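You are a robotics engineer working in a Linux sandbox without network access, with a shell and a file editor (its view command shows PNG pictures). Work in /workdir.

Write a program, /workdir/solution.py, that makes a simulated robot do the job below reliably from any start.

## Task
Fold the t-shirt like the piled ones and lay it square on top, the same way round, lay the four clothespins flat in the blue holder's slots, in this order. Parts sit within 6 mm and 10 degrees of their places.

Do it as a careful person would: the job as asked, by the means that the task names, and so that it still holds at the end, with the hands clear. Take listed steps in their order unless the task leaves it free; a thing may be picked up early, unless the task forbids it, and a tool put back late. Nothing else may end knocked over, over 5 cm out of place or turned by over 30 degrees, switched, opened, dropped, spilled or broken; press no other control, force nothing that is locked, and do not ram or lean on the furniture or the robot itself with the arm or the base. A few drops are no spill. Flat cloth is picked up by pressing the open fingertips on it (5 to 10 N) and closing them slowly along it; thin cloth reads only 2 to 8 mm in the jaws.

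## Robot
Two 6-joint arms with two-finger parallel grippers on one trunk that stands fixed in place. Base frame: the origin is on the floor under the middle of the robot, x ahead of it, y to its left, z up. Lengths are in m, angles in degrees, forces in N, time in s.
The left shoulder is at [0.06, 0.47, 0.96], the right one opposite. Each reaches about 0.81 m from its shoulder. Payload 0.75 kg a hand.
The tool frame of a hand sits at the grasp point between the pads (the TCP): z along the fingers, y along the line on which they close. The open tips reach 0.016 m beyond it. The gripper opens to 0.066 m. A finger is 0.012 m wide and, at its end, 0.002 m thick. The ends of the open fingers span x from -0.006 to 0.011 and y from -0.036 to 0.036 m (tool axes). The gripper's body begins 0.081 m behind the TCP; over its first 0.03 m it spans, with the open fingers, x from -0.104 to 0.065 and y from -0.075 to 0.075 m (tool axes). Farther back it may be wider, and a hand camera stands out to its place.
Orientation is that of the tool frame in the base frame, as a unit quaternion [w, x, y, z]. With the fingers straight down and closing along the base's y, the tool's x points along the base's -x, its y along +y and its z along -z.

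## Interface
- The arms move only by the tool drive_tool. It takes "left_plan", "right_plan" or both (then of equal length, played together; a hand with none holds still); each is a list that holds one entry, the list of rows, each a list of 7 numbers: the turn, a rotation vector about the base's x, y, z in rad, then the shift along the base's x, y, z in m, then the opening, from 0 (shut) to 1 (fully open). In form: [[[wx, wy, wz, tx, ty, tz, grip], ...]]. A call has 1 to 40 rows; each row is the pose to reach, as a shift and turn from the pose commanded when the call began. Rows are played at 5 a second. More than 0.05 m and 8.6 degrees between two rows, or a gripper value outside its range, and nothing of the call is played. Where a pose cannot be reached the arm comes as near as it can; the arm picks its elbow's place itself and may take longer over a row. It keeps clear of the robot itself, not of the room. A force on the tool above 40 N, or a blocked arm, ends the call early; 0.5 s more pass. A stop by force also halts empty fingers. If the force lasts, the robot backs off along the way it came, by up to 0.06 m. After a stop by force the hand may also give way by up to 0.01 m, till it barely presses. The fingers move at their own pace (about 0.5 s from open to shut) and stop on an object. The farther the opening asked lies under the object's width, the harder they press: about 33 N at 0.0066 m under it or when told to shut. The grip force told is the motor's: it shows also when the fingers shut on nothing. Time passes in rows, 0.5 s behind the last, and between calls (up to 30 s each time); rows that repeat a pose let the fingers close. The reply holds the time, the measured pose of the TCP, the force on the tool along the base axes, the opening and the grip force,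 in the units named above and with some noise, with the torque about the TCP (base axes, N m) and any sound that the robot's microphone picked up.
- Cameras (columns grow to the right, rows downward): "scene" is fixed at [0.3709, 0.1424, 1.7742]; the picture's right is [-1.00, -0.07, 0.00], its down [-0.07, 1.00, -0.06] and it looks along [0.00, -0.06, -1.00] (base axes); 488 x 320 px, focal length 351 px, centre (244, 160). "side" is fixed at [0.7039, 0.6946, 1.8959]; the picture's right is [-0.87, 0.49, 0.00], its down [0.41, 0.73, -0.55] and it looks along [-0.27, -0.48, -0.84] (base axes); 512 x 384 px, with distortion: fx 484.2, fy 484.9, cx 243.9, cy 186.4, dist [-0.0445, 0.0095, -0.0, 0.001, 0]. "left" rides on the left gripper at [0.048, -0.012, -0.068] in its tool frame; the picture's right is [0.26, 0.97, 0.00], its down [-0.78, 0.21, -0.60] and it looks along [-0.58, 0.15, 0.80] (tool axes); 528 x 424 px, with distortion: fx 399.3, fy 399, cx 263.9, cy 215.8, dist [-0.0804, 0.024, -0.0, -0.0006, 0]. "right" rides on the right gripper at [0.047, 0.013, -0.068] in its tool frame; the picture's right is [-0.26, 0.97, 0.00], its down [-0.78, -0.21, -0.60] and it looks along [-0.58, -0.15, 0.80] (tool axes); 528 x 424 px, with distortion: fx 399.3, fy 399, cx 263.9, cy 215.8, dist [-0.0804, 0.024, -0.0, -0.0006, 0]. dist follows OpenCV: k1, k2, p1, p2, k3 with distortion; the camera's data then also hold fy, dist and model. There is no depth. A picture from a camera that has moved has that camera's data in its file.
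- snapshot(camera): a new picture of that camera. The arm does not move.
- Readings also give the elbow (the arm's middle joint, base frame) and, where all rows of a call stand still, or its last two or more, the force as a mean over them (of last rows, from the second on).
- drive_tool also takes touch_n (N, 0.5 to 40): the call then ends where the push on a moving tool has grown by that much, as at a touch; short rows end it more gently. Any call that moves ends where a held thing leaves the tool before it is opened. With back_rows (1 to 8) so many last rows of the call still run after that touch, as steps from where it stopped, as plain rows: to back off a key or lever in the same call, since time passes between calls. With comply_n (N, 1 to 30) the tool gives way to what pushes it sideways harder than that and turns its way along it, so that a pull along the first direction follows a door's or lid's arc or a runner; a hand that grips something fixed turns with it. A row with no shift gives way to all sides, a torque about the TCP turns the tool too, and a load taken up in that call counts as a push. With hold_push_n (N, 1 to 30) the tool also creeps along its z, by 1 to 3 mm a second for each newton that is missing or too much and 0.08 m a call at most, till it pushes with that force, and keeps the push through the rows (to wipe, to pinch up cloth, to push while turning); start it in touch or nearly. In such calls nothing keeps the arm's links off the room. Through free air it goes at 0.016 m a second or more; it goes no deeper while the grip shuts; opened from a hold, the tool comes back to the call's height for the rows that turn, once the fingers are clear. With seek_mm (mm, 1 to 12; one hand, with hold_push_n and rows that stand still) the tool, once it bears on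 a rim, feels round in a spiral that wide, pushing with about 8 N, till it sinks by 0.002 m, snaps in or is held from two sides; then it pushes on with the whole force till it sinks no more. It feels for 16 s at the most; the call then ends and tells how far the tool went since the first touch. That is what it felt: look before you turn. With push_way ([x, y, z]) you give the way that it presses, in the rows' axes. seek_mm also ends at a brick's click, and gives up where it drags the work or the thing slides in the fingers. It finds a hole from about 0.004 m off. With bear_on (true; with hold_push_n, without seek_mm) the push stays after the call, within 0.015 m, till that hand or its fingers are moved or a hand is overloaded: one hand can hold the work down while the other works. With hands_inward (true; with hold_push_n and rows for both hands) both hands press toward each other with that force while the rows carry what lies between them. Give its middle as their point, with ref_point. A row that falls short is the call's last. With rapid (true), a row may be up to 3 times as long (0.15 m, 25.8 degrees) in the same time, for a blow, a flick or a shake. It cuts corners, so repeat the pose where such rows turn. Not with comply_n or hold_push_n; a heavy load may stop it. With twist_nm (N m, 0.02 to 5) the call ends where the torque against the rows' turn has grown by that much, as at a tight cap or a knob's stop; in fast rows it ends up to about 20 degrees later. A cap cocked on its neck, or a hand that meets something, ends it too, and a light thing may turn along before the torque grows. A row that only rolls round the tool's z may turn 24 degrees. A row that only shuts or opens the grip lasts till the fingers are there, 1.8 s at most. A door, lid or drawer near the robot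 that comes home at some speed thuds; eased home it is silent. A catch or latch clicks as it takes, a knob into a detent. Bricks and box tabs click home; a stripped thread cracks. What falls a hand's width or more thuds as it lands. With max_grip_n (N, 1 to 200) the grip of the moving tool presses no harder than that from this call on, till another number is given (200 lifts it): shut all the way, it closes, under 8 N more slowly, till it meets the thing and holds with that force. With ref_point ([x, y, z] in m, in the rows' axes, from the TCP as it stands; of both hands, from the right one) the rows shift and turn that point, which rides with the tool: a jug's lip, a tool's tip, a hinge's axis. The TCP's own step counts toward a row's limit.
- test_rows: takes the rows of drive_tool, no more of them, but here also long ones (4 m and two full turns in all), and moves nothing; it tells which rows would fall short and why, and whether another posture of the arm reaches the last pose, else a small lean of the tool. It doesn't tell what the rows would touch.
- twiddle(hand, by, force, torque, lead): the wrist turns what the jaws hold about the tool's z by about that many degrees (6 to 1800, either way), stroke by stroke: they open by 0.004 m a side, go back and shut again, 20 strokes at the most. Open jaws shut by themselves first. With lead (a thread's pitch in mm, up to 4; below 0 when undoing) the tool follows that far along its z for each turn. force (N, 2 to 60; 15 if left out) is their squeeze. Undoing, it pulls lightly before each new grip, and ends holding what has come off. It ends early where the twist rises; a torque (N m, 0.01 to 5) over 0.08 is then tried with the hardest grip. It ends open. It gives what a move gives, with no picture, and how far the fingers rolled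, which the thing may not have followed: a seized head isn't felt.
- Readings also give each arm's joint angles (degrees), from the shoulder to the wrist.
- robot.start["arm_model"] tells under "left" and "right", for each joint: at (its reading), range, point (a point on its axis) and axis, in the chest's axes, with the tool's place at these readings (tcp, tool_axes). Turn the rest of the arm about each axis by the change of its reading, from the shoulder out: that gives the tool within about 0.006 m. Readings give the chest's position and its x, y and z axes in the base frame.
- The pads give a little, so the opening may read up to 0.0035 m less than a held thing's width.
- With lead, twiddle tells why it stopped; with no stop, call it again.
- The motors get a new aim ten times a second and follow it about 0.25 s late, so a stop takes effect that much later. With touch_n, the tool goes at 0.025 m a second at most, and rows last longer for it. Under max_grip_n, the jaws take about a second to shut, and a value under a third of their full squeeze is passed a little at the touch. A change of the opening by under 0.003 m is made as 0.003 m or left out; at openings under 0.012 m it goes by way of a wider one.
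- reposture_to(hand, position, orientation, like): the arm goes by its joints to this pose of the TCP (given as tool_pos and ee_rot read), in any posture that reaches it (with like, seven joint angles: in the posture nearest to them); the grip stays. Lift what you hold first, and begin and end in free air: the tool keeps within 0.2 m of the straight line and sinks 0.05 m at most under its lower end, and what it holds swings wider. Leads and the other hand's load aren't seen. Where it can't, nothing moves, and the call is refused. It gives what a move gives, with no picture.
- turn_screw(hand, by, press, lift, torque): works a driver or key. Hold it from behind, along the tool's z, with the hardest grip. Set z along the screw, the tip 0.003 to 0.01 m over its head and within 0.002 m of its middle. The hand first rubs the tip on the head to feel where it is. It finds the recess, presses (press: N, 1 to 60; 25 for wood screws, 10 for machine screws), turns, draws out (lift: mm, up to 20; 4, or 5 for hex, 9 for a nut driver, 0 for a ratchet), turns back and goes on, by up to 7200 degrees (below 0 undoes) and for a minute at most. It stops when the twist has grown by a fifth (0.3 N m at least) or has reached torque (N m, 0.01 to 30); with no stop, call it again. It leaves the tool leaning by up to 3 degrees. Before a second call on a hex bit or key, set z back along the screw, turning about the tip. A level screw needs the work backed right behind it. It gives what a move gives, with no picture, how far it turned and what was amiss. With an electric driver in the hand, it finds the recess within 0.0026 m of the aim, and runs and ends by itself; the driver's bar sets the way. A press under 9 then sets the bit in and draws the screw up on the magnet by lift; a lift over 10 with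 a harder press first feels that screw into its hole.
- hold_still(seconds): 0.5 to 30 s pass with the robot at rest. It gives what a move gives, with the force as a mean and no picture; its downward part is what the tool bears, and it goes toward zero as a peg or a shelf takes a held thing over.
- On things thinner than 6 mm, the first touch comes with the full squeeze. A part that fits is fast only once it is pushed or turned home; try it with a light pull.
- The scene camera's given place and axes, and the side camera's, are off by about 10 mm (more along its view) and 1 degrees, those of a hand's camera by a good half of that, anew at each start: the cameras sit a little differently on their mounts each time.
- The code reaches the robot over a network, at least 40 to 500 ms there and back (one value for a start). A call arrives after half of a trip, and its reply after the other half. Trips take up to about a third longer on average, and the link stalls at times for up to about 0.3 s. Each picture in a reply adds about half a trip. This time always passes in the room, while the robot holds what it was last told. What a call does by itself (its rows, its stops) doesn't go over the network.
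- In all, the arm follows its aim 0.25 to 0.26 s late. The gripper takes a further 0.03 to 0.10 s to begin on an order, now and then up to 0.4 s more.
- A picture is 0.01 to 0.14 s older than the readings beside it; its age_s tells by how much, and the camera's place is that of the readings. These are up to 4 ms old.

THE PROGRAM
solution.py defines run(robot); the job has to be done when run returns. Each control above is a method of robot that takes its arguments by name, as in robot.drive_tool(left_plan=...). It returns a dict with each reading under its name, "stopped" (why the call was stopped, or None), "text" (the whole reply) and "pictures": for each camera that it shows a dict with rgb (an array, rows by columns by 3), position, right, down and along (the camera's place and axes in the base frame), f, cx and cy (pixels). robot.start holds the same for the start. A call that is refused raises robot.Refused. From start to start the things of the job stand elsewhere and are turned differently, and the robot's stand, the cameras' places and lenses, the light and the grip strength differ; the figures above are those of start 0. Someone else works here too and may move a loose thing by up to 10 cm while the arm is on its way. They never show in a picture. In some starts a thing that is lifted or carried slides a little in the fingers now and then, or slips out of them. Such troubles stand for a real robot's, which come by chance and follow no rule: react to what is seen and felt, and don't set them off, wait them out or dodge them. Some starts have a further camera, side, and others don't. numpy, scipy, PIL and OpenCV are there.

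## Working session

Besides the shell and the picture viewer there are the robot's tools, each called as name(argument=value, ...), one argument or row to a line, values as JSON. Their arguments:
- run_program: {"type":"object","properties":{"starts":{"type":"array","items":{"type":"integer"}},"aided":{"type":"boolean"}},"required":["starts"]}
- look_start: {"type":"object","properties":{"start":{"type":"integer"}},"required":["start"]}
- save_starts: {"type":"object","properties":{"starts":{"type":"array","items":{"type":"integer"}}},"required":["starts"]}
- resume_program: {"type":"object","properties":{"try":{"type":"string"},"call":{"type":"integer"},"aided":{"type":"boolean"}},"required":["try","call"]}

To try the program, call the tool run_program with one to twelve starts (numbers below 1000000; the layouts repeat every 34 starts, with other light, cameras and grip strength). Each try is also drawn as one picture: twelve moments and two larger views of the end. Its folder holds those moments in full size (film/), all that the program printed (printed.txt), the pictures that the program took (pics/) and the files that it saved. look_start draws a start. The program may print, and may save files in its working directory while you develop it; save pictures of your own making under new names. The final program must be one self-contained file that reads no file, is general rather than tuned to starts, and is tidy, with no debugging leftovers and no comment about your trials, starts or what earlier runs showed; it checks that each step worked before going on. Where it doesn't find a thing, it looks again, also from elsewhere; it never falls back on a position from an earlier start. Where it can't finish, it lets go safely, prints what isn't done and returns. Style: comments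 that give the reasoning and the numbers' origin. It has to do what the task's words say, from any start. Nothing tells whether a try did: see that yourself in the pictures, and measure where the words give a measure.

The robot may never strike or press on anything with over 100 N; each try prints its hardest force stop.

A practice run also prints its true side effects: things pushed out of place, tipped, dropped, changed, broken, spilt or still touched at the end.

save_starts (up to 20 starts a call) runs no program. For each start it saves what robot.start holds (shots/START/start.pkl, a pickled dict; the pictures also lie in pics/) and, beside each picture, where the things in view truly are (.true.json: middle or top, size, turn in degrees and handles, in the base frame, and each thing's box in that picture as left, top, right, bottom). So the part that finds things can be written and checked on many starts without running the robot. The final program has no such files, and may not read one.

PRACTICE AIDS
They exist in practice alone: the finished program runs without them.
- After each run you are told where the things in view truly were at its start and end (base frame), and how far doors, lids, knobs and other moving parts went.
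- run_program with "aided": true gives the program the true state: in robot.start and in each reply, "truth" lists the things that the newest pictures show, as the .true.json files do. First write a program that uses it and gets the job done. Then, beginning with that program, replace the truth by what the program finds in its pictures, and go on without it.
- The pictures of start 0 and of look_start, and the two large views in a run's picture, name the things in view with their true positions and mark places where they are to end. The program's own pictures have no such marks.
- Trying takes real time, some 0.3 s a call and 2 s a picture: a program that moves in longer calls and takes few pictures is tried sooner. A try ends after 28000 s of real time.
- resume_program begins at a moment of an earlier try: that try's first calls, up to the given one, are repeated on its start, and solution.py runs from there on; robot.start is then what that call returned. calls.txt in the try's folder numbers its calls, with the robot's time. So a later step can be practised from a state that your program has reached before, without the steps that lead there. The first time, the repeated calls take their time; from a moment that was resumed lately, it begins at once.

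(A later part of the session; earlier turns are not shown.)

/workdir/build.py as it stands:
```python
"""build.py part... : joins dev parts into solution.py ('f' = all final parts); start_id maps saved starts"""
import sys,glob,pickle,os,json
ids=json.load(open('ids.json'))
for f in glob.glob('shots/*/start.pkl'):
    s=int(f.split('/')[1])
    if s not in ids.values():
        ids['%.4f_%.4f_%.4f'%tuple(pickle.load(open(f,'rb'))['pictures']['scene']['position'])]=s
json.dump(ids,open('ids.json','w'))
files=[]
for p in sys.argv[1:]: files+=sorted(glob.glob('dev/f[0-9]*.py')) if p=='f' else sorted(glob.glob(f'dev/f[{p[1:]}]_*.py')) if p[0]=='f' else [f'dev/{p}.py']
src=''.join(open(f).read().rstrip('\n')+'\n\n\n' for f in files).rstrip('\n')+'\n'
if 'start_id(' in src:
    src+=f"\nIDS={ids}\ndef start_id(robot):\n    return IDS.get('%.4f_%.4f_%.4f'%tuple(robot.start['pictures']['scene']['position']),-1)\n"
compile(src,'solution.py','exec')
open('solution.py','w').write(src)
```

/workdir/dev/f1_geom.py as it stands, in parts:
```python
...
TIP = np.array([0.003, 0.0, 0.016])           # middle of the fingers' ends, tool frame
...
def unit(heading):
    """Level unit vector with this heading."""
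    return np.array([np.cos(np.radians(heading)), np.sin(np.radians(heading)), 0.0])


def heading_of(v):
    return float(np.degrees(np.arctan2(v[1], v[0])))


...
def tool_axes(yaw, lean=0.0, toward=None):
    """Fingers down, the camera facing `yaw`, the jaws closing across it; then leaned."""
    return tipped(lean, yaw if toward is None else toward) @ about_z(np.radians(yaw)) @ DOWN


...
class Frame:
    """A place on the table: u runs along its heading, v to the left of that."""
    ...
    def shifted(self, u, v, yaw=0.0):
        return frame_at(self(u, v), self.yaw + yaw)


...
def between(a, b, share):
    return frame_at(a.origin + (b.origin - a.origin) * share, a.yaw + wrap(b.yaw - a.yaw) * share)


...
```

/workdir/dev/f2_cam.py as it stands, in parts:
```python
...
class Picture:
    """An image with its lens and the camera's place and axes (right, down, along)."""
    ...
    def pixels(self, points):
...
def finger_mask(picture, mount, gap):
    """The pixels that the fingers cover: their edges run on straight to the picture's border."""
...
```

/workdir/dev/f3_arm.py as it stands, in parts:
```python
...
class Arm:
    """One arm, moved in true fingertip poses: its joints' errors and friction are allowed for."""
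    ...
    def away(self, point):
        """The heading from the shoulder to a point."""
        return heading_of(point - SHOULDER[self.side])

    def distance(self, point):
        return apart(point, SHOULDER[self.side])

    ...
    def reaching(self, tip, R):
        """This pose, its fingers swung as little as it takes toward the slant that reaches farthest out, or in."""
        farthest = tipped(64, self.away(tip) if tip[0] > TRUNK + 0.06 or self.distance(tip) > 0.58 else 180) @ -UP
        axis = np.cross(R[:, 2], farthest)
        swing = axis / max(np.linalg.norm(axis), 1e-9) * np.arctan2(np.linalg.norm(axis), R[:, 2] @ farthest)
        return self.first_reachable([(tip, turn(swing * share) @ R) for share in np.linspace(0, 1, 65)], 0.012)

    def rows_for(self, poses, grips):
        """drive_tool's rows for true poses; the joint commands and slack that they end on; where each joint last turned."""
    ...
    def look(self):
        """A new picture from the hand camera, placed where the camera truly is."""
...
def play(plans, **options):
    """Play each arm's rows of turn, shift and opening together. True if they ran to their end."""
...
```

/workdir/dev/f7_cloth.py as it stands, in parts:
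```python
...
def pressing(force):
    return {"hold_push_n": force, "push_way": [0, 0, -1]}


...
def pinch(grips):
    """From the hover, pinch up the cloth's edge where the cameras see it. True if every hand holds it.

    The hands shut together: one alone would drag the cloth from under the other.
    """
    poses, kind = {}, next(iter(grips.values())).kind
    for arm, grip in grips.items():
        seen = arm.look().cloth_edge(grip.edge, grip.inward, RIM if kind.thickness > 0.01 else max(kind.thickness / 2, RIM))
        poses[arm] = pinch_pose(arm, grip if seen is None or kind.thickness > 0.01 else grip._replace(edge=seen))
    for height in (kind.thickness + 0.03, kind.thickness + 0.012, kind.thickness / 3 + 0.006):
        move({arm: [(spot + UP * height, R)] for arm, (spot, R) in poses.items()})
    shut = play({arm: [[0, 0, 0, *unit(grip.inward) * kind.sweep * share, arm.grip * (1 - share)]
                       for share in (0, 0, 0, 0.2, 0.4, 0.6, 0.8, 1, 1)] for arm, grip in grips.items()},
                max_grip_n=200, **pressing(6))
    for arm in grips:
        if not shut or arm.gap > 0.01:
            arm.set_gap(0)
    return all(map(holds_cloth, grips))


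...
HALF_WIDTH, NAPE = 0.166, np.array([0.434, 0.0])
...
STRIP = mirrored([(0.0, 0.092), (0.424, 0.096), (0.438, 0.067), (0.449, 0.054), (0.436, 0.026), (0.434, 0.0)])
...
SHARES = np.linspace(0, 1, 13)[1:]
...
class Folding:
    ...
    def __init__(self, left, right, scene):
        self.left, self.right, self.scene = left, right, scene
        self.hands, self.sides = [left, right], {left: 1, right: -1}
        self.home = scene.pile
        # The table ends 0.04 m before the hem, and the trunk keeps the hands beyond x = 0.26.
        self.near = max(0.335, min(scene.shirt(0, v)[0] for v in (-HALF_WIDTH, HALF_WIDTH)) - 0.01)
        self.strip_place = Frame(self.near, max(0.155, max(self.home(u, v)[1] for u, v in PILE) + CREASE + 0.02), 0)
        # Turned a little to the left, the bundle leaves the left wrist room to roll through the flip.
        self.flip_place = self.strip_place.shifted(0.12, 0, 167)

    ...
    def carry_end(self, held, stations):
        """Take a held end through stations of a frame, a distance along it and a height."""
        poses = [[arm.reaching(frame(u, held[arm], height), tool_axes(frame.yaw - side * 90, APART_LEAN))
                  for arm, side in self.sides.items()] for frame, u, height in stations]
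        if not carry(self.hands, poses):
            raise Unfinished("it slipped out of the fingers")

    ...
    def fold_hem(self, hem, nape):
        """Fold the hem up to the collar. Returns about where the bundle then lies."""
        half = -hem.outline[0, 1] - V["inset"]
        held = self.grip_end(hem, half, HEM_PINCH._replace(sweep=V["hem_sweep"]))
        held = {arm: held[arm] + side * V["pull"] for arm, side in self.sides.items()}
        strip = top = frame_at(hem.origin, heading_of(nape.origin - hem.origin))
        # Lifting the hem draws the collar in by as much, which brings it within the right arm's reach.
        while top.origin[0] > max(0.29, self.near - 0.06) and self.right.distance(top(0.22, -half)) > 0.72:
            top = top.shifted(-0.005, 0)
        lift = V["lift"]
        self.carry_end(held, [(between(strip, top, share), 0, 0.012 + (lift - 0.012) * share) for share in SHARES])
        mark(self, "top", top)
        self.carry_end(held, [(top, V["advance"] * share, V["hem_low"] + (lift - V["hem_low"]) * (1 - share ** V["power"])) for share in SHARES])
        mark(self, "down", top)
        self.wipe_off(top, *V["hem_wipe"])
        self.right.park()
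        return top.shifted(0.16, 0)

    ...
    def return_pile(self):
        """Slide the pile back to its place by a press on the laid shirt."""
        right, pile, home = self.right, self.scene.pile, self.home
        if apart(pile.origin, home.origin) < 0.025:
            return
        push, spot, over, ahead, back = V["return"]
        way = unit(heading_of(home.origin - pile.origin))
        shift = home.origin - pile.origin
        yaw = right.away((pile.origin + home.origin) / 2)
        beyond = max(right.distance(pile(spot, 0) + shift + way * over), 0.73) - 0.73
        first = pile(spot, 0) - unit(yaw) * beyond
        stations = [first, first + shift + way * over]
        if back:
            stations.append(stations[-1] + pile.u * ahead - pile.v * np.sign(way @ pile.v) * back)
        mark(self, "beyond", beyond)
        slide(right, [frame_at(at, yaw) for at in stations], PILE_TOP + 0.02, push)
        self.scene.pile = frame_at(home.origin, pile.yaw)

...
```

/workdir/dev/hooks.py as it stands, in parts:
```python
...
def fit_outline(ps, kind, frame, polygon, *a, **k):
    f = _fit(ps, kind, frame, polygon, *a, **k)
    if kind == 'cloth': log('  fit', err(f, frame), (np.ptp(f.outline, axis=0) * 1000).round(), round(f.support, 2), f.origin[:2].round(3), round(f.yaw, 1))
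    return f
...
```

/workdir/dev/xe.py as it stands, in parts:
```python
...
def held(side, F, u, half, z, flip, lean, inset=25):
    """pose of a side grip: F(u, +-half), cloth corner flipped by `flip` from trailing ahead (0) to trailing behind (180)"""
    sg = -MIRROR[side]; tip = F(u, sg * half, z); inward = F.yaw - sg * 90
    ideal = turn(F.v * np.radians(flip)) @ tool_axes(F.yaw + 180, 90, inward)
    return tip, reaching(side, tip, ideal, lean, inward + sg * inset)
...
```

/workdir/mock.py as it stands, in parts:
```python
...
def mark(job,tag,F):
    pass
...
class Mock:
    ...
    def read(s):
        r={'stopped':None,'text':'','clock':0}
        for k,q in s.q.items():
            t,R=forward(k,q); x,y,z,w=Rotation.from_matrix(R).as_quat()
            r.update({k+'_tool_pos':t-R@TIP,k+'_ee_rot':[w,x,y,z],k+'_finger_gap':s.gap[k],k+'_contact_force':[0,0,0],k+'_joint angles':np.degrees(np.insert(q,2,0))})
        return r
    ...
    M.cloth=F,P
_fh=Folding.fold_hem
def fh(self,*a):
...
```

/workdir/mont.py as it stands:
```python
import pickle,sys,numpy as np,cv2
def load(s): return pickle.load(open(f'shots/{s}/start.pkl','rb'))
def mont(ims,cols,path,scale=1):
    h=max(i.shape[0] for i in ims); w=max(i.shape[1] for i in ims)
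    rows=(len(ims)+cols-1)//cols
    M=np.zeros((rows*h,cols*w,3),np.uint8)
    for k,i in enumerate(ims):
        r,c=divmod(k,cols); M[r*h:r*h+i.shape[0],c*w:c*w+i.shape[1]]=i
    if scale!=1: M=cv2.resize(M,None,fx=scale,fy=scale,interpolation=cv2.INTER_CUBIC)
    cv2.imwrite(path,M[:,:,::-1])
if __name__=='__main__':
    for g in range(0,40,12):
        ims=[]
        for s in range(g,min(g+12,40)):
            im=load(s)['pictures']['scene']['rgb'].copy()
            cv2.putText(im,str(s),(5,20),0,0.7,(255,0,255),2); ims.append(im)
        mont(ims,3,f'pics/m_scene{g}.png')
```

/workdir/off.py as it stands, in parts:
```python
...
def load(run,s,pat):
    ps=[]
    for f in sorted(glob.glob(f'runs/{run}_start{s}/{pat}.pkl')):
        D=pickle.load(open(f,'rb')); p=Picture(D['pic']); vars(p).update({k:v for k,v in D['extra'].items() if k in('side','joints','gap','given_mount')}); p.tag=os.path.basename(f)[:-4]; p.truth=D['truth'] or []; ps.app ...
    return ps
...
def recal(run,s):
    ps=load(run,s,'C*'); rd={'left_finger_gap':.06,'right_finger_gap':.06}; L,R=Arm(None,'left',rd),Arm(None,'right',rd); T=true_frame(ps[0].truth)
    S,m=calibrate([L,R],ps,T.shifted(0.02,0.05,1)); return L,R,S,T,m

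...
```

View /workdir/pics/a.png

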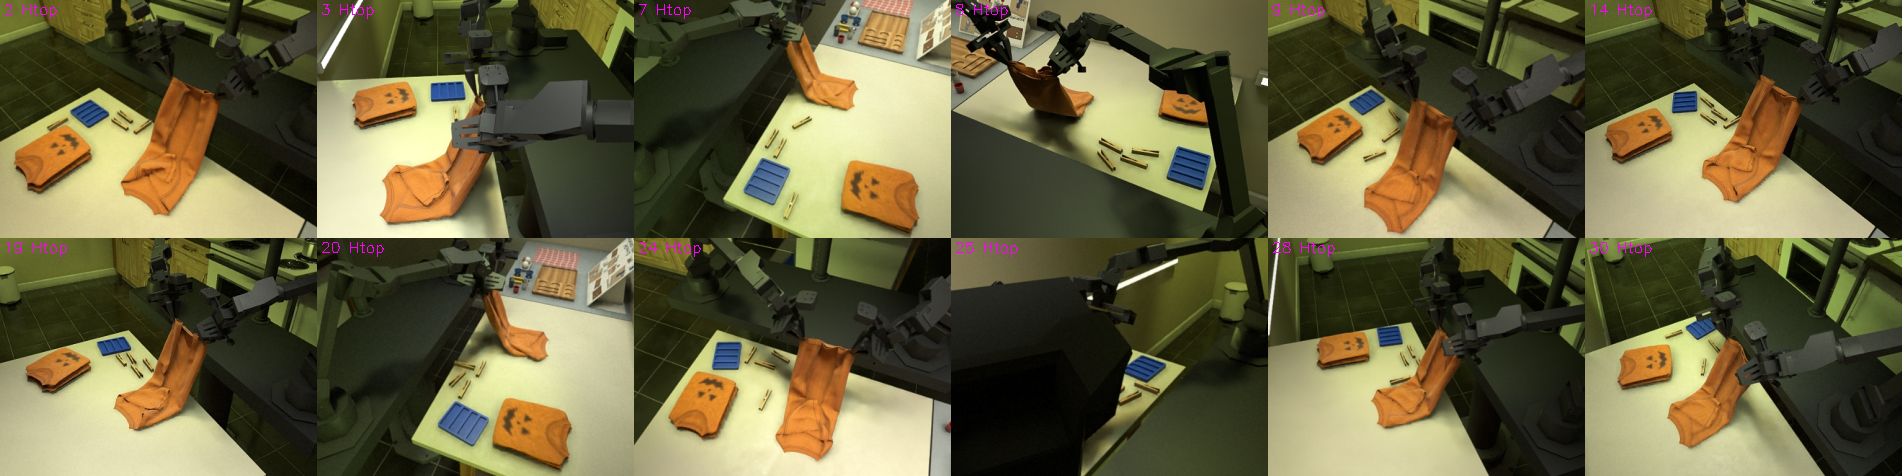

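```bash
cd /workdir; cat > t.py <<'E'
exec(open('off.py').read())
D={k:pickle.load(open(f'runs/030_start28/{t}.pkl','rb')) for k,t in (('left','H0'),('right','H1'))}
top=Frame(0.29,0.155,0); ims=[]
for k,side in (('left',1),('right',-1)):
  for u,h in ((0.1,0.16),(0.137,0.123),(0.17,0.08),(0.14,0.15),(0.16,0.12)):
    p=Picture(D[k]['pic']); m=D[k]['extra']['given_mount']; a=Arm(None,k,{k+'_finger_gap':.003})
    t,R=a.reaching(top(u,side*.075,h),tool_axes(-side*90,35)); p.place,p.axes=t+R@(m[0]-TIP),R@m[1]
    im=np.zeros_like(p.rgb)+180; P=(STRIP-NAPE+[.262,0]).clip([0.05,-1],1); pts=np.concatenate([np.linspace(a,b,12) for a,b in zip(P,np.roll(P,-1,0))])
    cv2.fillPoly(im,[p.pixels(top(pts[:,:1],pts[:,1:],.005)).astype(np.int32)],(220,120,40))
    W=np.array([top(uu,v,hh) for uu,v,hh in ((u,.09,h),(u,-.09,h),(u-.08,-.09,.02),(u-.08,.09,.02))]); cv2.fillPoly(im,[p.pixels(W).astype(np.int32)],(160,80,20))
    im[finger_mask(p,m,.003)]=20; cv2.putText(im,f'{k} {u} {h}',(5,30),0,1,(255,0,0),2); ims.append(cv2.resize(im,None,fx=.6,fy=.6))
mont(ims,5,'pics/a.png')
E
python3 t.py
```

```text
(no output)
```

View /workdir/pics/a.png

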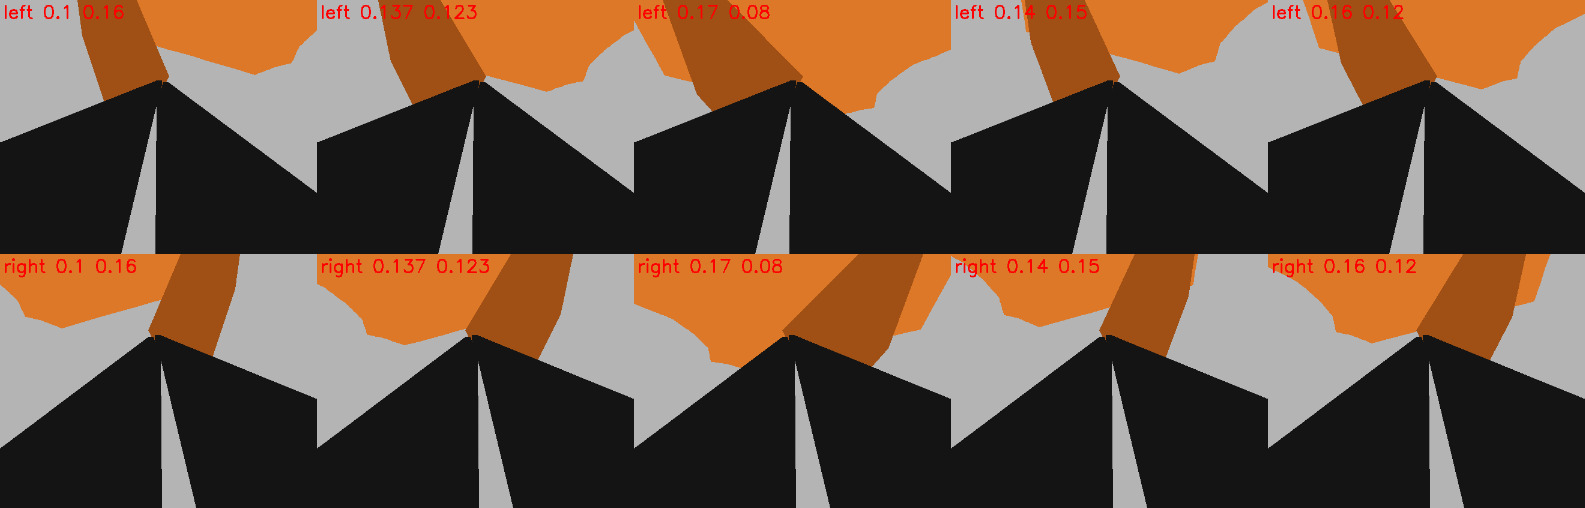

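```bash
cd /workdir; cat > t.py <<'E'
s=open('dev/f7_cloth.py').read()
def cut(a,b,new=''):
    global s
    i=s.index(a); j=s.index(b,i); s=s[:i]+new+s[j:]
def rep(a,b):
    global s
    assert s.count(a)==1,(a,s.count(a)); s=s.replace(a,b)
cut('    shut = play({arm','    for arm in grips:\n        if not shut','''    shares, plans = np.array([0, 0, 0, 0.2, 0.4, 0.6, 0.8, 1, 1]), {}
    for arm, grip in grips.items():
        way = [(arm.tip + unit(grip.inward) * kind.sweep * share, arm.axes) for share in shares]
        plans[arm] = arm.rows_for(way, arm.grip * (1 - shares))[0]
    shut = play(plans, max_grip_n=200, **pressing(6))
''')
cut('        self.carry_end(held, [(between(strip, top','        mark(self, "down"','''        self.tilt = V["tilt"]
        self.carry_end(held, [(between(strip, top, share), 0, 0.012 + (lift - 0.012) * share) for share in SHARES])
        mark(self, "top", top)
        ramp = [(V["advance"] * share, V["hem_low"] + (lift - V["hem_low"]) * (1 - share ** V["power"])) for share in SHARES]
        self.carry_end(held, [(top, *at) for at in ramp[:6]])
        # The collar end swings as it is drawn in. Half way over, each hand sees the opposite shoulder.
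        nape = fit_outline([arm.look() for arm in self.hands], "cloth", top.shifted(0.262, 0), STRIP - NAPE, [0.007], gate=0.05, reach=0.14)
        goal = nape.shifted(-0.262, 0) if nape.support > 0.12 else top
        self.carry_end(held, [(between(top, goal, min(k / 4, 1)), *at) for k, at in enumerate(ramp[6:], 1)])
        top, self.tilt = goal, 0
''')
rep('frame(u, held[arm], height)','frame(u, held[arm], height * (1 - side * self.tilt / 0.49))')
rep('        self.home = scene.pile\n','        self.home, self.tilt = scene.pile, 0\n')
cut('        push, spot, over, ahead, back','        mark(self, "beyond"','''        push, spot, over = V["return"]
        way = unit(heading_of(home.origin - pile.origin))
        shift = home.origin - pile.origin
        yaw = right.away((pile.origin + home.origin) / 2)
        beyond = max(right.distance(pile(spot, 0) + shift + way * over), 0.73) - 0.73
        first = pile(spot, 0) - unit(yaw) * beyond
        stations = [first, first + shift + way * over]
''')
open('dev/f7_cloth.py','w').write(s)
E
python3 t.py
cat > dev/vars.py <<'E'
V = dict(corner=(0.02, 0.0, 0.02), du=0.005, dv=0.02, arc=0.25, walk=0.12, pull=0.003, power=1.4, inset=0.015, lift=0.245, advance=0.207, tilt=0.0,
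         hem_sweep=0.005, hem_low=0.035, hem_wipe=(0.02, 0.03, -0.008), reach=0.745, pile_push=14, kind=(0.066, 14, 0.018, 0.025), deeper=0.0, half=0.07, spread=0.009,
         short=0.01, low=0.035, lay=1.4, drop=0.025, end=-0.14, wipe=(0.025, 0.04, -0.013), stroke=None, pins=True)
V['return'] = (16, 0.0, 0.015)
E
cat > dev/y6.py <<'E'
VARIANTS = {
    2: dict(), 3: dict(tilt=0.006), 7: dict(tilt=0.006, advance=0.197), 8: dict(advance=0.197), 9: dict(tilt=0.006, hem_sweep=0.01), 14: dict(hem_sweep=0.01, half=0.064),
    19: dict(tilt=0.006, half=0.064, advance=0.197), 20: dict(tilt=0.006, inset=0.022, pull=0.006), 24: dict(inset=0.022, pull=0.006, advance=0.187),
    25: dict(tilt=0.006, kind=(0.066, 10, 0.014, 0.025)), 28: dict(kind=(0.066, 14, 0.018, 0.015), wipe=(0.025, 0.05, -0.013)), 30: dict(tilt=0.006, short=-0.015, low=0.045, wipe=(0.025, 0.05, -0.023))}
E
sed -i 's/^_fh=Folding.fold_hem/_ce=Folding.carry_end\ndef ce(self,held,st):\n    _ce(self,held,st)\n    if M.stage=="H" and len(st)==12: M.cloth=(st[-1][0].shifted(0.262-0.434,0),(STRIP).clip([0.25,-1],1))\nFolding.carry_end=ce\n_fh=Folding.fold_hem/' mock.py
(python3 mock.py 2 3  & python3 mock.py 19 9; wait) | cut -c1-400; python3 build.py f dbg vars hooks y6
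```

```text
19 parked 2 in [] y 0.16 [] 286 47 1634 {'T:lJ6': 113}
2 parked 2 in [-3] y 0.16 [] 275 45 1544 {'T:lJ6': 111}
3 parked 1 in [] y 0.16 [] 254 43 1487 {'T:lJ6': 112}
9 parked 2 in [] y 0.16 [] 266 45 1469 {'K:rnear': -250, 'L:lnear': -233, 'D:lnear': -233, 'R:lnear': -232, 'W:lnear': -234, 'T:lJ6': 112, 'M:rJ6': 114}
```

run_program(
  starts=[2,3,7,8,9,14,19,20,24,25,28,30],
  aided=true,
)

```text
start 2: the program ran to its end; ended at 650 s after 396 calls; force stops 0; side effects: none; picture: runs/031_start2/film.png
truly, at the start (base frame, m): orange t-shirt middle [0.568, 0.251, 0.742], its own corners (two of the hem, then the upper outer ends) [[0.337, 0.084, 0.742], [0.337, 0.417, 0.742], [0.683, 0.503, 0.743], [0.683, -0.002, 0.743]], the middle of its top edge [0.771, 0.251, 0.742], 100% lying open; blue holder middle [0.438, -0.229, 0.746], turned 90.0 degrees; clothespin middle [0.355, -0.104, 0.748], turned 86.0 degrees; clothespin middle [0.433, 0.002, 0.748], turned 1.0 degrees; clothespin middle [0.422, -0.072, 0.748], turned 112.0 degrees; clothespin middle [0.49, -0.103, 0.748], turned -110.0 degrees; folded orange t-shirt middle [0.66, -0.131, 0.771], turned -93.0 degrees; folded orange t-shirt middle [0.67, -0.131, 0.75], turned -95.0 degrees
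truly, at the end (base frame, m): orange t-shirt middle [0.669, -0.123, 0.794], its own corners (two of the hem, then the upper outer ends) [[0.773, -0.108, 0.798], [0.758, -0.194, 0.799], [0.671, -0.071, 0.804], [0.667, -0.165, 0.798]], the middle of its top edge [0.758, -0.141, 0.799], 27% lying open; blue holder middle [0.438, -0.229, 0.746], turned 89.0 degrees; clothespin middle [0.438, -0.216, 0.754], turned -2.0 degrees; clothespin middle [0.436, -0.277, 0.754], turned -2.0 degrees; clothespin middle [0.439, -0.246, 0.754], turned -1.0 degrees; clothespin middle [0.437, -0.184, 0.754], turned 180.0 degrees

start 3: the program ran to its end; ended at 647 s after 352 calls; force stops 0; side effects: none; picture: runs/031_start3/film.png
truly, at the start (base frame, m): orange t-shirt middle [0.529, 0.22, 0.742], its own corners (two of the hem, then the upper outer ends) [[0.301, 0.049, 0.742], [0.294, 0.382, 0.742], [0.639, 0.475, 0.743], [0.649, -0.03, 0.743]], the middle of its top edge [0.732, 0.224, 0.742], 100% lying open; blue holder middle [0.382, -0.278, 0.746], turned -179.0 degrees; clothespin middle [0.299, -0.152, 0.748], turned 86.0 degrees; clothespin middle [0.26, -0.214, 0.748], turned 98.0 degrees; clothespin middle [0.332, -0.046, 0.748], turned -66.0 degrees; clothespin middle [0.418, -0.129, 0.748], turned 59.0 degrees; folded orange t-shirt middle [0.617, -0.207, 0.771], turned -73.0 degrees; folded orange t-shirt middle [0.627, -0.196, 0.75], turned -76.0 degrees
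truly, at the end (base frame, m): orange t-shirt middle [0.612, -0.201, 0.795], its own corners (two of the hem, then the upper outer ends) [[0.703, -0.144, 0.798], [0.715, -0.244, 0.793], [0.597, -0.169, 0.8], [0.619, -0.248, 0.79]], the middle of its top edge [0.706, -0.171, 0.795], 26% lying open; blue holder middle [0.382, -0.278, 0.746], turned -179.0 degrees; clothespin middle [0.399, -0.278, 0.754], turned 91.0 degrees; clothespin middle [0.332, -0.279, 0.754], turned 91.0 degrees; clothespin middle [0.43, -0.276, 0.754], turned -91.0 degrees; clothespin middle [0.365, -0.277, 0.754], turned 92.0 degrees; mustard pot middle [0.347, 0.579, 0.757], turned 90.0 degrees; pepper pot middle [0.307, 0.634, 0.768], turned 90.0 degrees; salt pot middle [0.382, 0.634, 0.768], turned 90.0 degrees; egg spoon middle [0.345, 0.685, 0.748], turned -88.0 degrees; egg spoon middle [0.345, 0.734, 0.748], turned -92.0 degrees

start 7: the program ran to its end; ended at 656 s after 353 calls; force stops 0; side effects: none; picture: runs/031_start7/film.png
truly, at the start (base frame, m): orange t-shirt middle [0.591, 0.224, 0.742], its own corners (two of the hem, then the upper outer ends) [[0.344, 0.081, 0.742], [0.377, 0.413, 0.742], [0.73, 0.464, 0.743], [0.681, -0.038, 0.743]], the middle of its top edge [0.793, 0.205, 0.742], 100% lying open; blue holder middle [0.397, -0.291, 0.746], turned -90.0 degrees; clothespin middle [0.339, -0.139, 0.748], turned -91.0 degrees; clothespin middle [0.411, -0.025, 0.748], turned -121.0 degrees; clothespin middle [0.502, -0.282, 0.748], turned -96.0 degrees; clothespin middle [0.492, -0.131, 0.748], turned -128.0 degrees; folded orange t-shirt middle [0.732, -0.201, 0.771], turned -84.0 degrees
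truly, at the end (base frame, m): orange t-shirt middle [0.727, -0.171, 0.794], its own corners (two of the hem, then the upper outer ends) [[0.835, -0.131, 0.795], [0.808, -0.222, 0.794], [0.742, -0.121, 0.794], [0.727, -0.206, 0.786]], the middle of its top edge [0.824, -0.173, 0.787], 27% lying open; blue holder middle [0.397, -0.292, 0.746], turned -90.0 degrees; clothespin middle [0.398, -0.308, 0.754], turned 179.0 degrees; clothespin middle [0.398, -0.339, 0.754], turned 178.0 degrees; clothespin middle [0.398, -0.244, 0.754], turned 180.0 degrees; clothespin middle [0.398, -0.277, 0.754], turned -180.0 degrees; pepper pot middle [0.357, 0.634, 0.768], turned 90.0 degrees; salt pot middle [0.432, 0.634, 0.768], turned 90.0 degrees; egg spoon middle [0.395, 0.685, 0.748], turned -88.0 degrees; egg spoon middle [0.395, 0.734, 0.748], turned -92.0 degrees; egg cup middle [0.359, 0.797, 0.758], turned 90.0 degrees; egg cup middle [0.431, 0.797, 0.758], turned 90.0 degrees

start 8: the program ran to its end; ended at 644 s after 351 calls; force stops 0; side effects: none; picture: runs/031_start8/film.png
truly, at the start (base frame, m): orange t-shirt middle [0.529, 0.226, 0.742], its own corners (two of the hem, then the upper outer ends) [[0.289, 0.071, 0.742], [0.306, 0.404, 0.742], [0.656, 0.472, 0.743], [0.631, -0.032, 0.743]], the middle of its top edge [0.732, 0.216, 0.742], 100% lying open; blue holder middle [0.374, -0.328, 0.746], turned 3.0 degrees; clothespin middle [0.285, -0.097, 0.748], turned -122.0 degrees; clothespin middle [0.346, -0.082, 0.748], turned -99.0 degrees; clothespin middle [0.37, -0.189, 0.748], turned 106.0 degrees; clothespin middle [0.428, -0.154, 0.748], turned -96.0 degrees; folded orange t-shirt middle [0.666, -0.239, 0.771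], turned -80.0 degrees; folded orange t-shirt middle [0.677, -0.228, 0.75], turned -83.0 degrees
truly, at the end (base frame, m): orange t-shirt middle [0.674, -0.22, 0.793], its own corners (two of the hem, then the upper outer ends) [[0.773, -0.15, 0.797], [0.785, -0.258, 0.796], [0.676, -0.178, 0.792], [0.672, -0.26, 0.787]], the middle of its top edge [0.768, -0.208, 0.787], 28% lying open; blue holder middle [0.375, -0.328, 0.746], turned 3.0 degrees; clothespin middle [0.393, -0.328, 0.754], turned -86.0 degrees; clothespin middle [0.423, -0.325, 0.754], turned -88.0 degrees; clothespin middle [0.324, -0.33, 0.754], turned 94.0 degrees; clothespin middle [0.358, -0.327, 0.754], turned -87.0 degrees; mustard pot middle [0.347, 0.579, 0.757], turned 90.0 degrees; pepper pot middle [0.307, 0.634, 0.768], turned 90.0 degrees; salt pot middle [0.382, 0.634, 0.768], turned 90.0 degrees; egg spoon middle [0.344, 0.686, 0.748], turned -88.0 degrees; egg spoon middle [0.344, 0.734, 0.748], turned -92.0 degrees

start 9: the program ran to its end; ended at 622 s after 343 calls; force stops 0; side effects: none; picture: runs/031_start9/film.png
truly, at the start (base frame, m): orange t-shirt middle [0.452, 0.281, 0.742], its own corners (two of the hem, then the upper outer ends) [[0.214, 0.124, 0.742], [0.228, 0.457, 0.742], [0.577, 0.528, 0.743], [0.556, 0.024, 0.743]], the middle of its top edge [0.655, 0.273, 0.742], 100% lying open; blue holder middle [0.286, -0.257, 0.746], turned -179.0 degrees; clothespin middle [0.271, 0.03, 0.748], turned 84.0 degrees; clothespin middle [0.253, -0.106, 0.748], turned -101.0 degrees; clothespin middle [0.33, -0.106, 0.748], turned 127.0 degrees; clothespin middle [0.439, 0.002, 0.748], turned 161.0 degrees; folded orange t-shirt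 middle [0.508, -0.198, 0.771], turned -87.0 degrees; folded orange t-shirt middle [0.519, -0.192, 0.75], turned -89.0 degrees
truly, at the end (base frame, m): orange t-shirt middle [0.515, -0.184, 0.794], its own corners (two of the hem, then the upper outer ends) [[0.62, -0.147, 0.793], [0.62, -0.243, 0.798], [0.527, -0.136, 0.796], [0.53, -0.224, 0.79]], the middle of its top edge [0.605, -0.197, 0.788], 26% lying open; blue holder middle [0.29, -0.257, 0.746], turned -179.0 degrees; clothespin middle [0.34, -0.255, 0.754], turned 91.0 degrees; clothespin middle [0.242, -0.26, 0.754], turned -90.0 degrees; clothespin middle [0.276, -0.255, 0.754], turned 91.0 degrees; clothespin middle [0.306, -0.255, 0.754], turned -90.0 degrees; folded orange t-shirt middle [0.503, -0.19, 0.771], turned -89.0 degrees

start 14: the program ran to its end; ended at 637 s after 372 calls; force stops 0; side effects: none; picture: runs/031_start14/film.png
truly, at the start (base frame, m): orange t-shirt middle [0.564, 0.273, 0.742], its own corners (two of the hem, then the upper outer ends) [[0.327, 0.114, 0.742], [0.338, 0.447, 0.742], [0.687, 0.522, 0.743], [0.671, 0.017, 0.743]], the middle of its top edge [0.767, 0.267, 0.742], 100% lying open; blue holder middle [0.413, -0.245, 0.746], turned -123.0 degrees; clothespin middle [0.351, -0.078, 0.748], turned 95.0 degrees; clothespin middle [0.399, -0.089, 0.748], turned -82.0 degrees; clothespin middle [0.445, -0.081, 0.748], turned 91.0 degrees; clothespin middle [0.537, 0.023, 0.748], turned -107.0 degrees; folded orange t-shirt middle [0.653, -0.185, 0.771], turned -95.0 degrees
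truly, at the end (base frame, m): orange t-shirt middle [0.662, -0.174, 0.796], its own corners (two of the hem, then the upper outer ends) [[0.771, -0.118, 0.803], [0.757, -0.227, 0.798], [0.686, -0.122, 0.799], [0.665, -0.226, 0.791]], the middle of its top edge [0.759, -0.187, 0.803], 24% lying open; blue holder middle [0.413, -0.245, 0.746], turned -123.0 degrees; clothespin middle [0.421, -0.231, 0.754], turned -32.0 degrees; clothespin middle [0.403, -0.259, 0.754], turned 146.0 degrees; clothespin middle [0.439, -0.206, 0.754], turned -33.0 degrees; clothespin middle [0.388, -0.286, 0.754], turned 147.0 degrees; mustard pot middle [0.397, 0.629, 0.757], turned 90.0 degrees; pepper pot middle [0.357, 0.684, 0.768], turned 90.0 degrees; salt pot middle [0.432, 0.684, 0.768], turned 90.0 degrees

start 19: the program ran to its end; ended at 594 s after 396 calls; force stops 0; side effects: none; picture: runs/031_start19/film.png
truly, at the start (base frame, m): orange t-shirt middle [0.6, 0.253, 0.742], its own corners (two of the hem, then the upper outer ends) [[0.363, 0.094, 0.742], [0.374, 0.427, 0.742], [0.723, 0.501, 0.743], [0.707, -0.003, 0.743]], the middle of its top edge [0.803, 0.246, 0.742], 100% lying open; blue holder middle [0.422, -0.239, 0.746], turned 174.0 degrees; clothespin middle [0.353, -0.036, 0.748], turned 86.0 degrees; clothespin middle [0.393, -0.117, 0.748], turned -94.0 degrees; clothespin middle [0.451, -0.062, 0.748], turned 96.0 degrees; clothespin middle [0.524, 0.023, 0.748], turned -106.0 degrees; folded orange t-shirt middle [0.689, -0.172, 0.771], turned -67.0 degrees
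truly, at the end (base frame, m): orange t-shirt middle [0.695, -0.149, 0.794], its own corners (two of the hem, then the upper outer ends) [[0.766, -0.059, 0.794], [0.801, -0.164, 0.801], [0.679, -0.101, 0.795], [0.711, -0.179, 0.787]], the middle of its top edge [0.787, -0.114, 0.787], 27% lying open; blue holder middle [0.422, -0.239, 0.746], turned 174.0 degrees; clothespin middle [0.438, -0.24, 0.754], turned 86.0 degrees; clothespin middle [0.407, -0.239, 0.754], turned -97.0 degrees; clothespin middle [0.374, -0.233, 0.754], turned 84.0 degrees; clothespin middle [0.47, -0.245, 0.754], turned -97.0 degrees

start 20: the program ran to its end; ended at 626 s after 352 calls; force stops 0; side effects: none; picture: runs/031_start20/film.png
truly, at the start (base frame, m): orange t-shirt middle [0.504, 0.249, 0.742], its own corners (two of the hem, then the upper outer ends) [[0.267, 0.091, 0.742], [0.278, 0.423, 0.742], [0.627, 0.497, 0.743], [0.61, -0.007, 0.743]], the middle of its top edge [0.707, 0.242, 0.742], 100% lying open; blue holder middle [0.377, -0.292, 0.746], turned 170.0 degrees; clothespin middle [0.29, -0.132, 0.748], turned 73.0 degrees; clothespin middle [0.353, -0.052, 0.748], turned -90.0 degrees; clothespin middle [0.44, -0.036, 0.748], turned -56.0 degrees; clothespin middle [0.533, -0.085, 0.748], turned 155.0 degrees; folded orange t-shirt middle [0.587, -0.249, 0.771], turned -89.0 degrees; folded orange t-shirt middle [0.597, -0.245, 0.75], turned -91.0 degrees
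truly, at the end (base frame, m): orange t-shirt middle [0.595, -0.242, 0.795], its own corners (two of the hem, then the upper outer ends) [[0.702, -0.203, 0.794], [0.667, -0.306, 0.796], [0.613, -0.192, 0.799], [0.595, -0.289, 0.792]], the middle of its top edge [0.691, -0.246, 0.788], 26% lying open; blue holder middle [0.377, -0.292, 0.746], turned 170.0 degrees; clothespin middle [0.394, -0.296, 0.754], turned 79.0 degrees; clothespin middle [0.424, -0.299, 0.754], turned -102.0 degrees; clothespin middle [0.33, -0.283, 0.754], turned -100.0 degrees; clothespin middle [0.362, -0.288, 0.754], turned -101.0 degrees; mustard pot middle [0.347, 0.579, 0.757], turned 90.0 degrees; pepper pot middle [0.307, 0.634, 0.768], turned 90.0 degrees; salt pot middle [0.382, 0.634, 0.768], turned 90.0 degrees; egg spoon middle [0.344, 0.686, 0.748], turned -88.0 degrees; egg spoon middle [0.344, 0.734, 0.748], turned -92.0 degrees; egg cup middle [0.309, 0.797, 0.758], turned 90.0 degrees; egg cup middle [0.381, 0.797, 0.758], turned 90.0 degrees; folded orange t-shirt middle [0.588, -0.247, 0.771], turned -90.0 degrees

start 24: the program ran to its end; ended at 637 s after 375 calls; force stops 0; side effects: none; picture: runs/031_start24/film.png
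truly, at the start (base frame, m): orange t-shirt middle [0.503, 0.28, 0.742], its own corners (two of the hem, then the upper outer ends) [[0.286, 0.094, 0.742], [0.258, 0.426, 0.742], [0.596, 0.541, 0.743], [0.639, 0.038, 0.743]], the middle of its top edge [0.705, 0.297, 0.742], 100% lying open; blue holder middle [0.308, -0.233, 0.746], turned 22.0 degrees; clothespin middle [0.234, -0.026, 0.748], turned 75.0 degrees; clothespin middle [0.293, -0.071, 0.748], turned -89.0 degrees; clothespin middle [0.37, -0.014, 0.748], turned 102.0 degrees; clothespin middle [0.503, -0.037, 0.748], turned 16.0 degrees; folded orange t-shirt middle [0.527, -0.201, 0.771], turned -86.0 degrees; folded orange t-shirt middle [0.54, -0.195, 0.75], turned -88.0 degrees
truly, at the end (base frame, m): orange t-shirt middle [0.532, -0.201, 0.795], its own corners (two of the hem, then the upper outer ends) [[0.65, -0.171, 0.794], [0.63, -0.247, 0.796], [0.538, -0.151, 0.8], [0.537, -0.25, 0.797]], the middle of its top edge [0.621, -0.197, 0.789], 26% lying open; blue holder middle [0.308, -0.233, 0.746], turned 22.0 degrees; clothespin middle [0.324, -0.226, 0.754], turned 111.0 degrees; clothespin middle [0.293, -0.241, 0.754], turned -68.0 degrees; clothespin middle [0.265, -0.251, 0.754], turned 112.0 degrees; clothespin middle [0.354, -0.215, 0.754], turned 112.0 degrees; mustard pot middle [0.297, 0.629, 0.757], turned 90.0 degrees; folded orange t-shirt middle [0.527, -0.201, 0.771], turned -88.0 degrees

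start 25: the program ran to its end; ended at 717 s after 426 calls; force stops 0; side effects: none; picture: runs/031_start25/film.png
truly, at the start (base frame, m): orange t-shirt middle [0.518, 0.201, 0.742], its own corners (two of the hem, then the upper outer ends) [[0.287, 0.034, 0.742], [0.286, 0.367, 0.742], [0.633, 0.453, 0.743], [0.633, -0.052, 0.743]], the middle of its top edge [0.721, 0.201, 0.742], 100% lying open; blue holder middle [0.36, -0.295, 0.746], turned -93.0 degrees; clothespin middle [0.31, -0.116, 0.748], turned 73.0 degrees; clothespin middle [0.357, -0.111, 0.748], turned -92.0 degrees; clothespin middle [0.467, -0.176, 0.748], turned 113.0 degrees; clothespin middle [0.398, -0.019, 0.748], turned -155.0 degrees; folded orange t-shirt middle [0.655, -0.235, 0.771], turned -89.0 degrees; folded orange t-shirt middle [0.665, -0.231, 0.75], turned -92.0 degrees
truly, at the end (base frame, m): orange t-shirt middle [0.659, -0.231, 0.794], its own corners (two of the hem, then the upper outer ends) [[0.77, -0.2, 0.796], [0.735, -0.312, 0.791], [0.667, -0.178, 0.802], [0.662, -0.277, 0.795]], the middle of its top edge [0.751, -0.245, 0.795], 26% lying open; blue holder middle [0.36, -0.295, 0.746], turned -93.0 degrees; clothespin middle [0.361, -0.278, 0.754], turned -3.0 degrees; clothespin middle [0.364, -0.248, 0.754], turned 176.0 degrees; clothespin middle [0.358, -0.312, 0.754], turned -3.0 degrees; clothespin middle [0.358, -0.344, 0.754], turned 177.0 degrees; mustard pot middle [0.347, 0.579, 0.757], turned 90.0 degrees; pepper pot middle [0.307, 0.634, 0.768], turned 90.0 degrees; salt pot middle [0.382, 0.634, 0.768], turned 90.0 degrees; egg spoon middle [0.344, 0.686, 0.748], turned -88.0 degrees

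start 28: the program ran to its end; ended at 592 s after 353 calls; force stops 0; side effects: none; picture: runs/031_start28/film.png
truly, at the start (base frame, m): orange t-shirt middle [0.557, 0.284, 0.742], its own corners (two of the hem, then the upper outer ends) [[0.327, 0.116, 0.742], [0.324, 0.448, 0.742], [0.67, 0.537, 0.743], [0.674, 0.033, 0.743]], the middle of its top edge [0.76, 0.286, 0.742], 100% lying open; blue holder middle [0.427, -0.259, 0.746], turned 85.0 degrees; clothespin middle [0.349, -0.019, 0.748], turned 92.0 degrees; clothespin middle [0.403, -0.082, 0.748], turned -88.0 degrees; clothespin middle [0.458, -0.031, 0.748], turned 89.0 degrees; clothespin middle [0.45, 0.039, 0.748], turned -176.0 degrees; folded orange t-shirt middle [0.645, -0.209, 0.771], turned -92.0 degrees; folded orange t-shirt middle [0.655, -0.207, 0.75], turned -94.0 degrees
truly, at the end (base frame, m): orange t-shirt middle [0.644, -0.197, 0.793], its own corners (two of the hem, then the upper outer ends) [[0.76, -0.164, 0.794], [0.742, -0.251, 0.799], [0.653, -0.144, 0.799], [0.62, -0.238, 0.799]], the middle of its top edge [0.732, -0.203, 0.805], 28% lying open; blue holder middle [0.427, -0.264, 0.746], turned 82.0 degrees; clothespin middle [0.43, -0.249, 0.754], turned -9.0 degrees; clothespin middle [0.426, -0.279, 0.754], turned 172.0 degrees; clothespin middle [0.422, -0.31, 0.754], turned -8.0 degrees; clothespin middle [0.436, -0.215, 0.754], turned 171.0 degrees

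start 30: the program ran to its end; ended at 575 s after 363 calls; force stops 0; side effects: none; picture: runs/031_start30/film.png
truly, at the start (base frame, m): orange t-shirt middle [0.497, 0.295, 0.742], its own corners (two of the hem, then the upper outer ends) [[0.271, 0.121, 0.742], [0.26, 0.454, 0.742], [0.603, 0.552, 0.743], [0.621, 0.047, 0.743]], the middle of its top edge [0.7, 0.303, 0.742], 100% lying open; blue holder middle [0.283, -0.248, 0.746], turned 13.0 degrees; clothespin middle [0.373, -0.021, 0.748], turned 61.0 degrees; clothespin middle [0.281, -0.11, 0.748], turned -83.0 degrees; clothespin middle [0.265, -0.026, 0.748], turned 180.0 degrees; clothespin middle [0.377, -0.097, 0.748], turned 11.0 degrees; folded orange t-shirt middle [0.59, -0.137, 0.771], turned -105.0 degrees; folded orange t-shirt middle [0.599, -0.137, 0.75], turned -108.0 degrees
truly, at the end (base frame, m): orange t-shirt middle [0.617, -0.129, 0.794], its own corners (two of the hem, then the upper outer ends) [[0.732, -0.1, 0.774], [0.704, -0.181, 0.786], [0.632, -0.077, 0.803], [0.629, -0.18, 0.791]], the middle of its top edge [0.705, -0.144, 0.787], 24% lying open; blue holder middle [0.284, -0.248, 0.746], turned 13.0 degrees; clothespin middle [0.301, -0.245, 0.754], turned 102.0 degrees; clothespin middle [0.269, -0.25, 0.754], turned -78.0 degrees; clothespin middle [0.332, -0.237, 0.754], turned -75.0 degrees; clothespin middle [0.236, -0.259, 0.754], turned 103.0 degrees
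```

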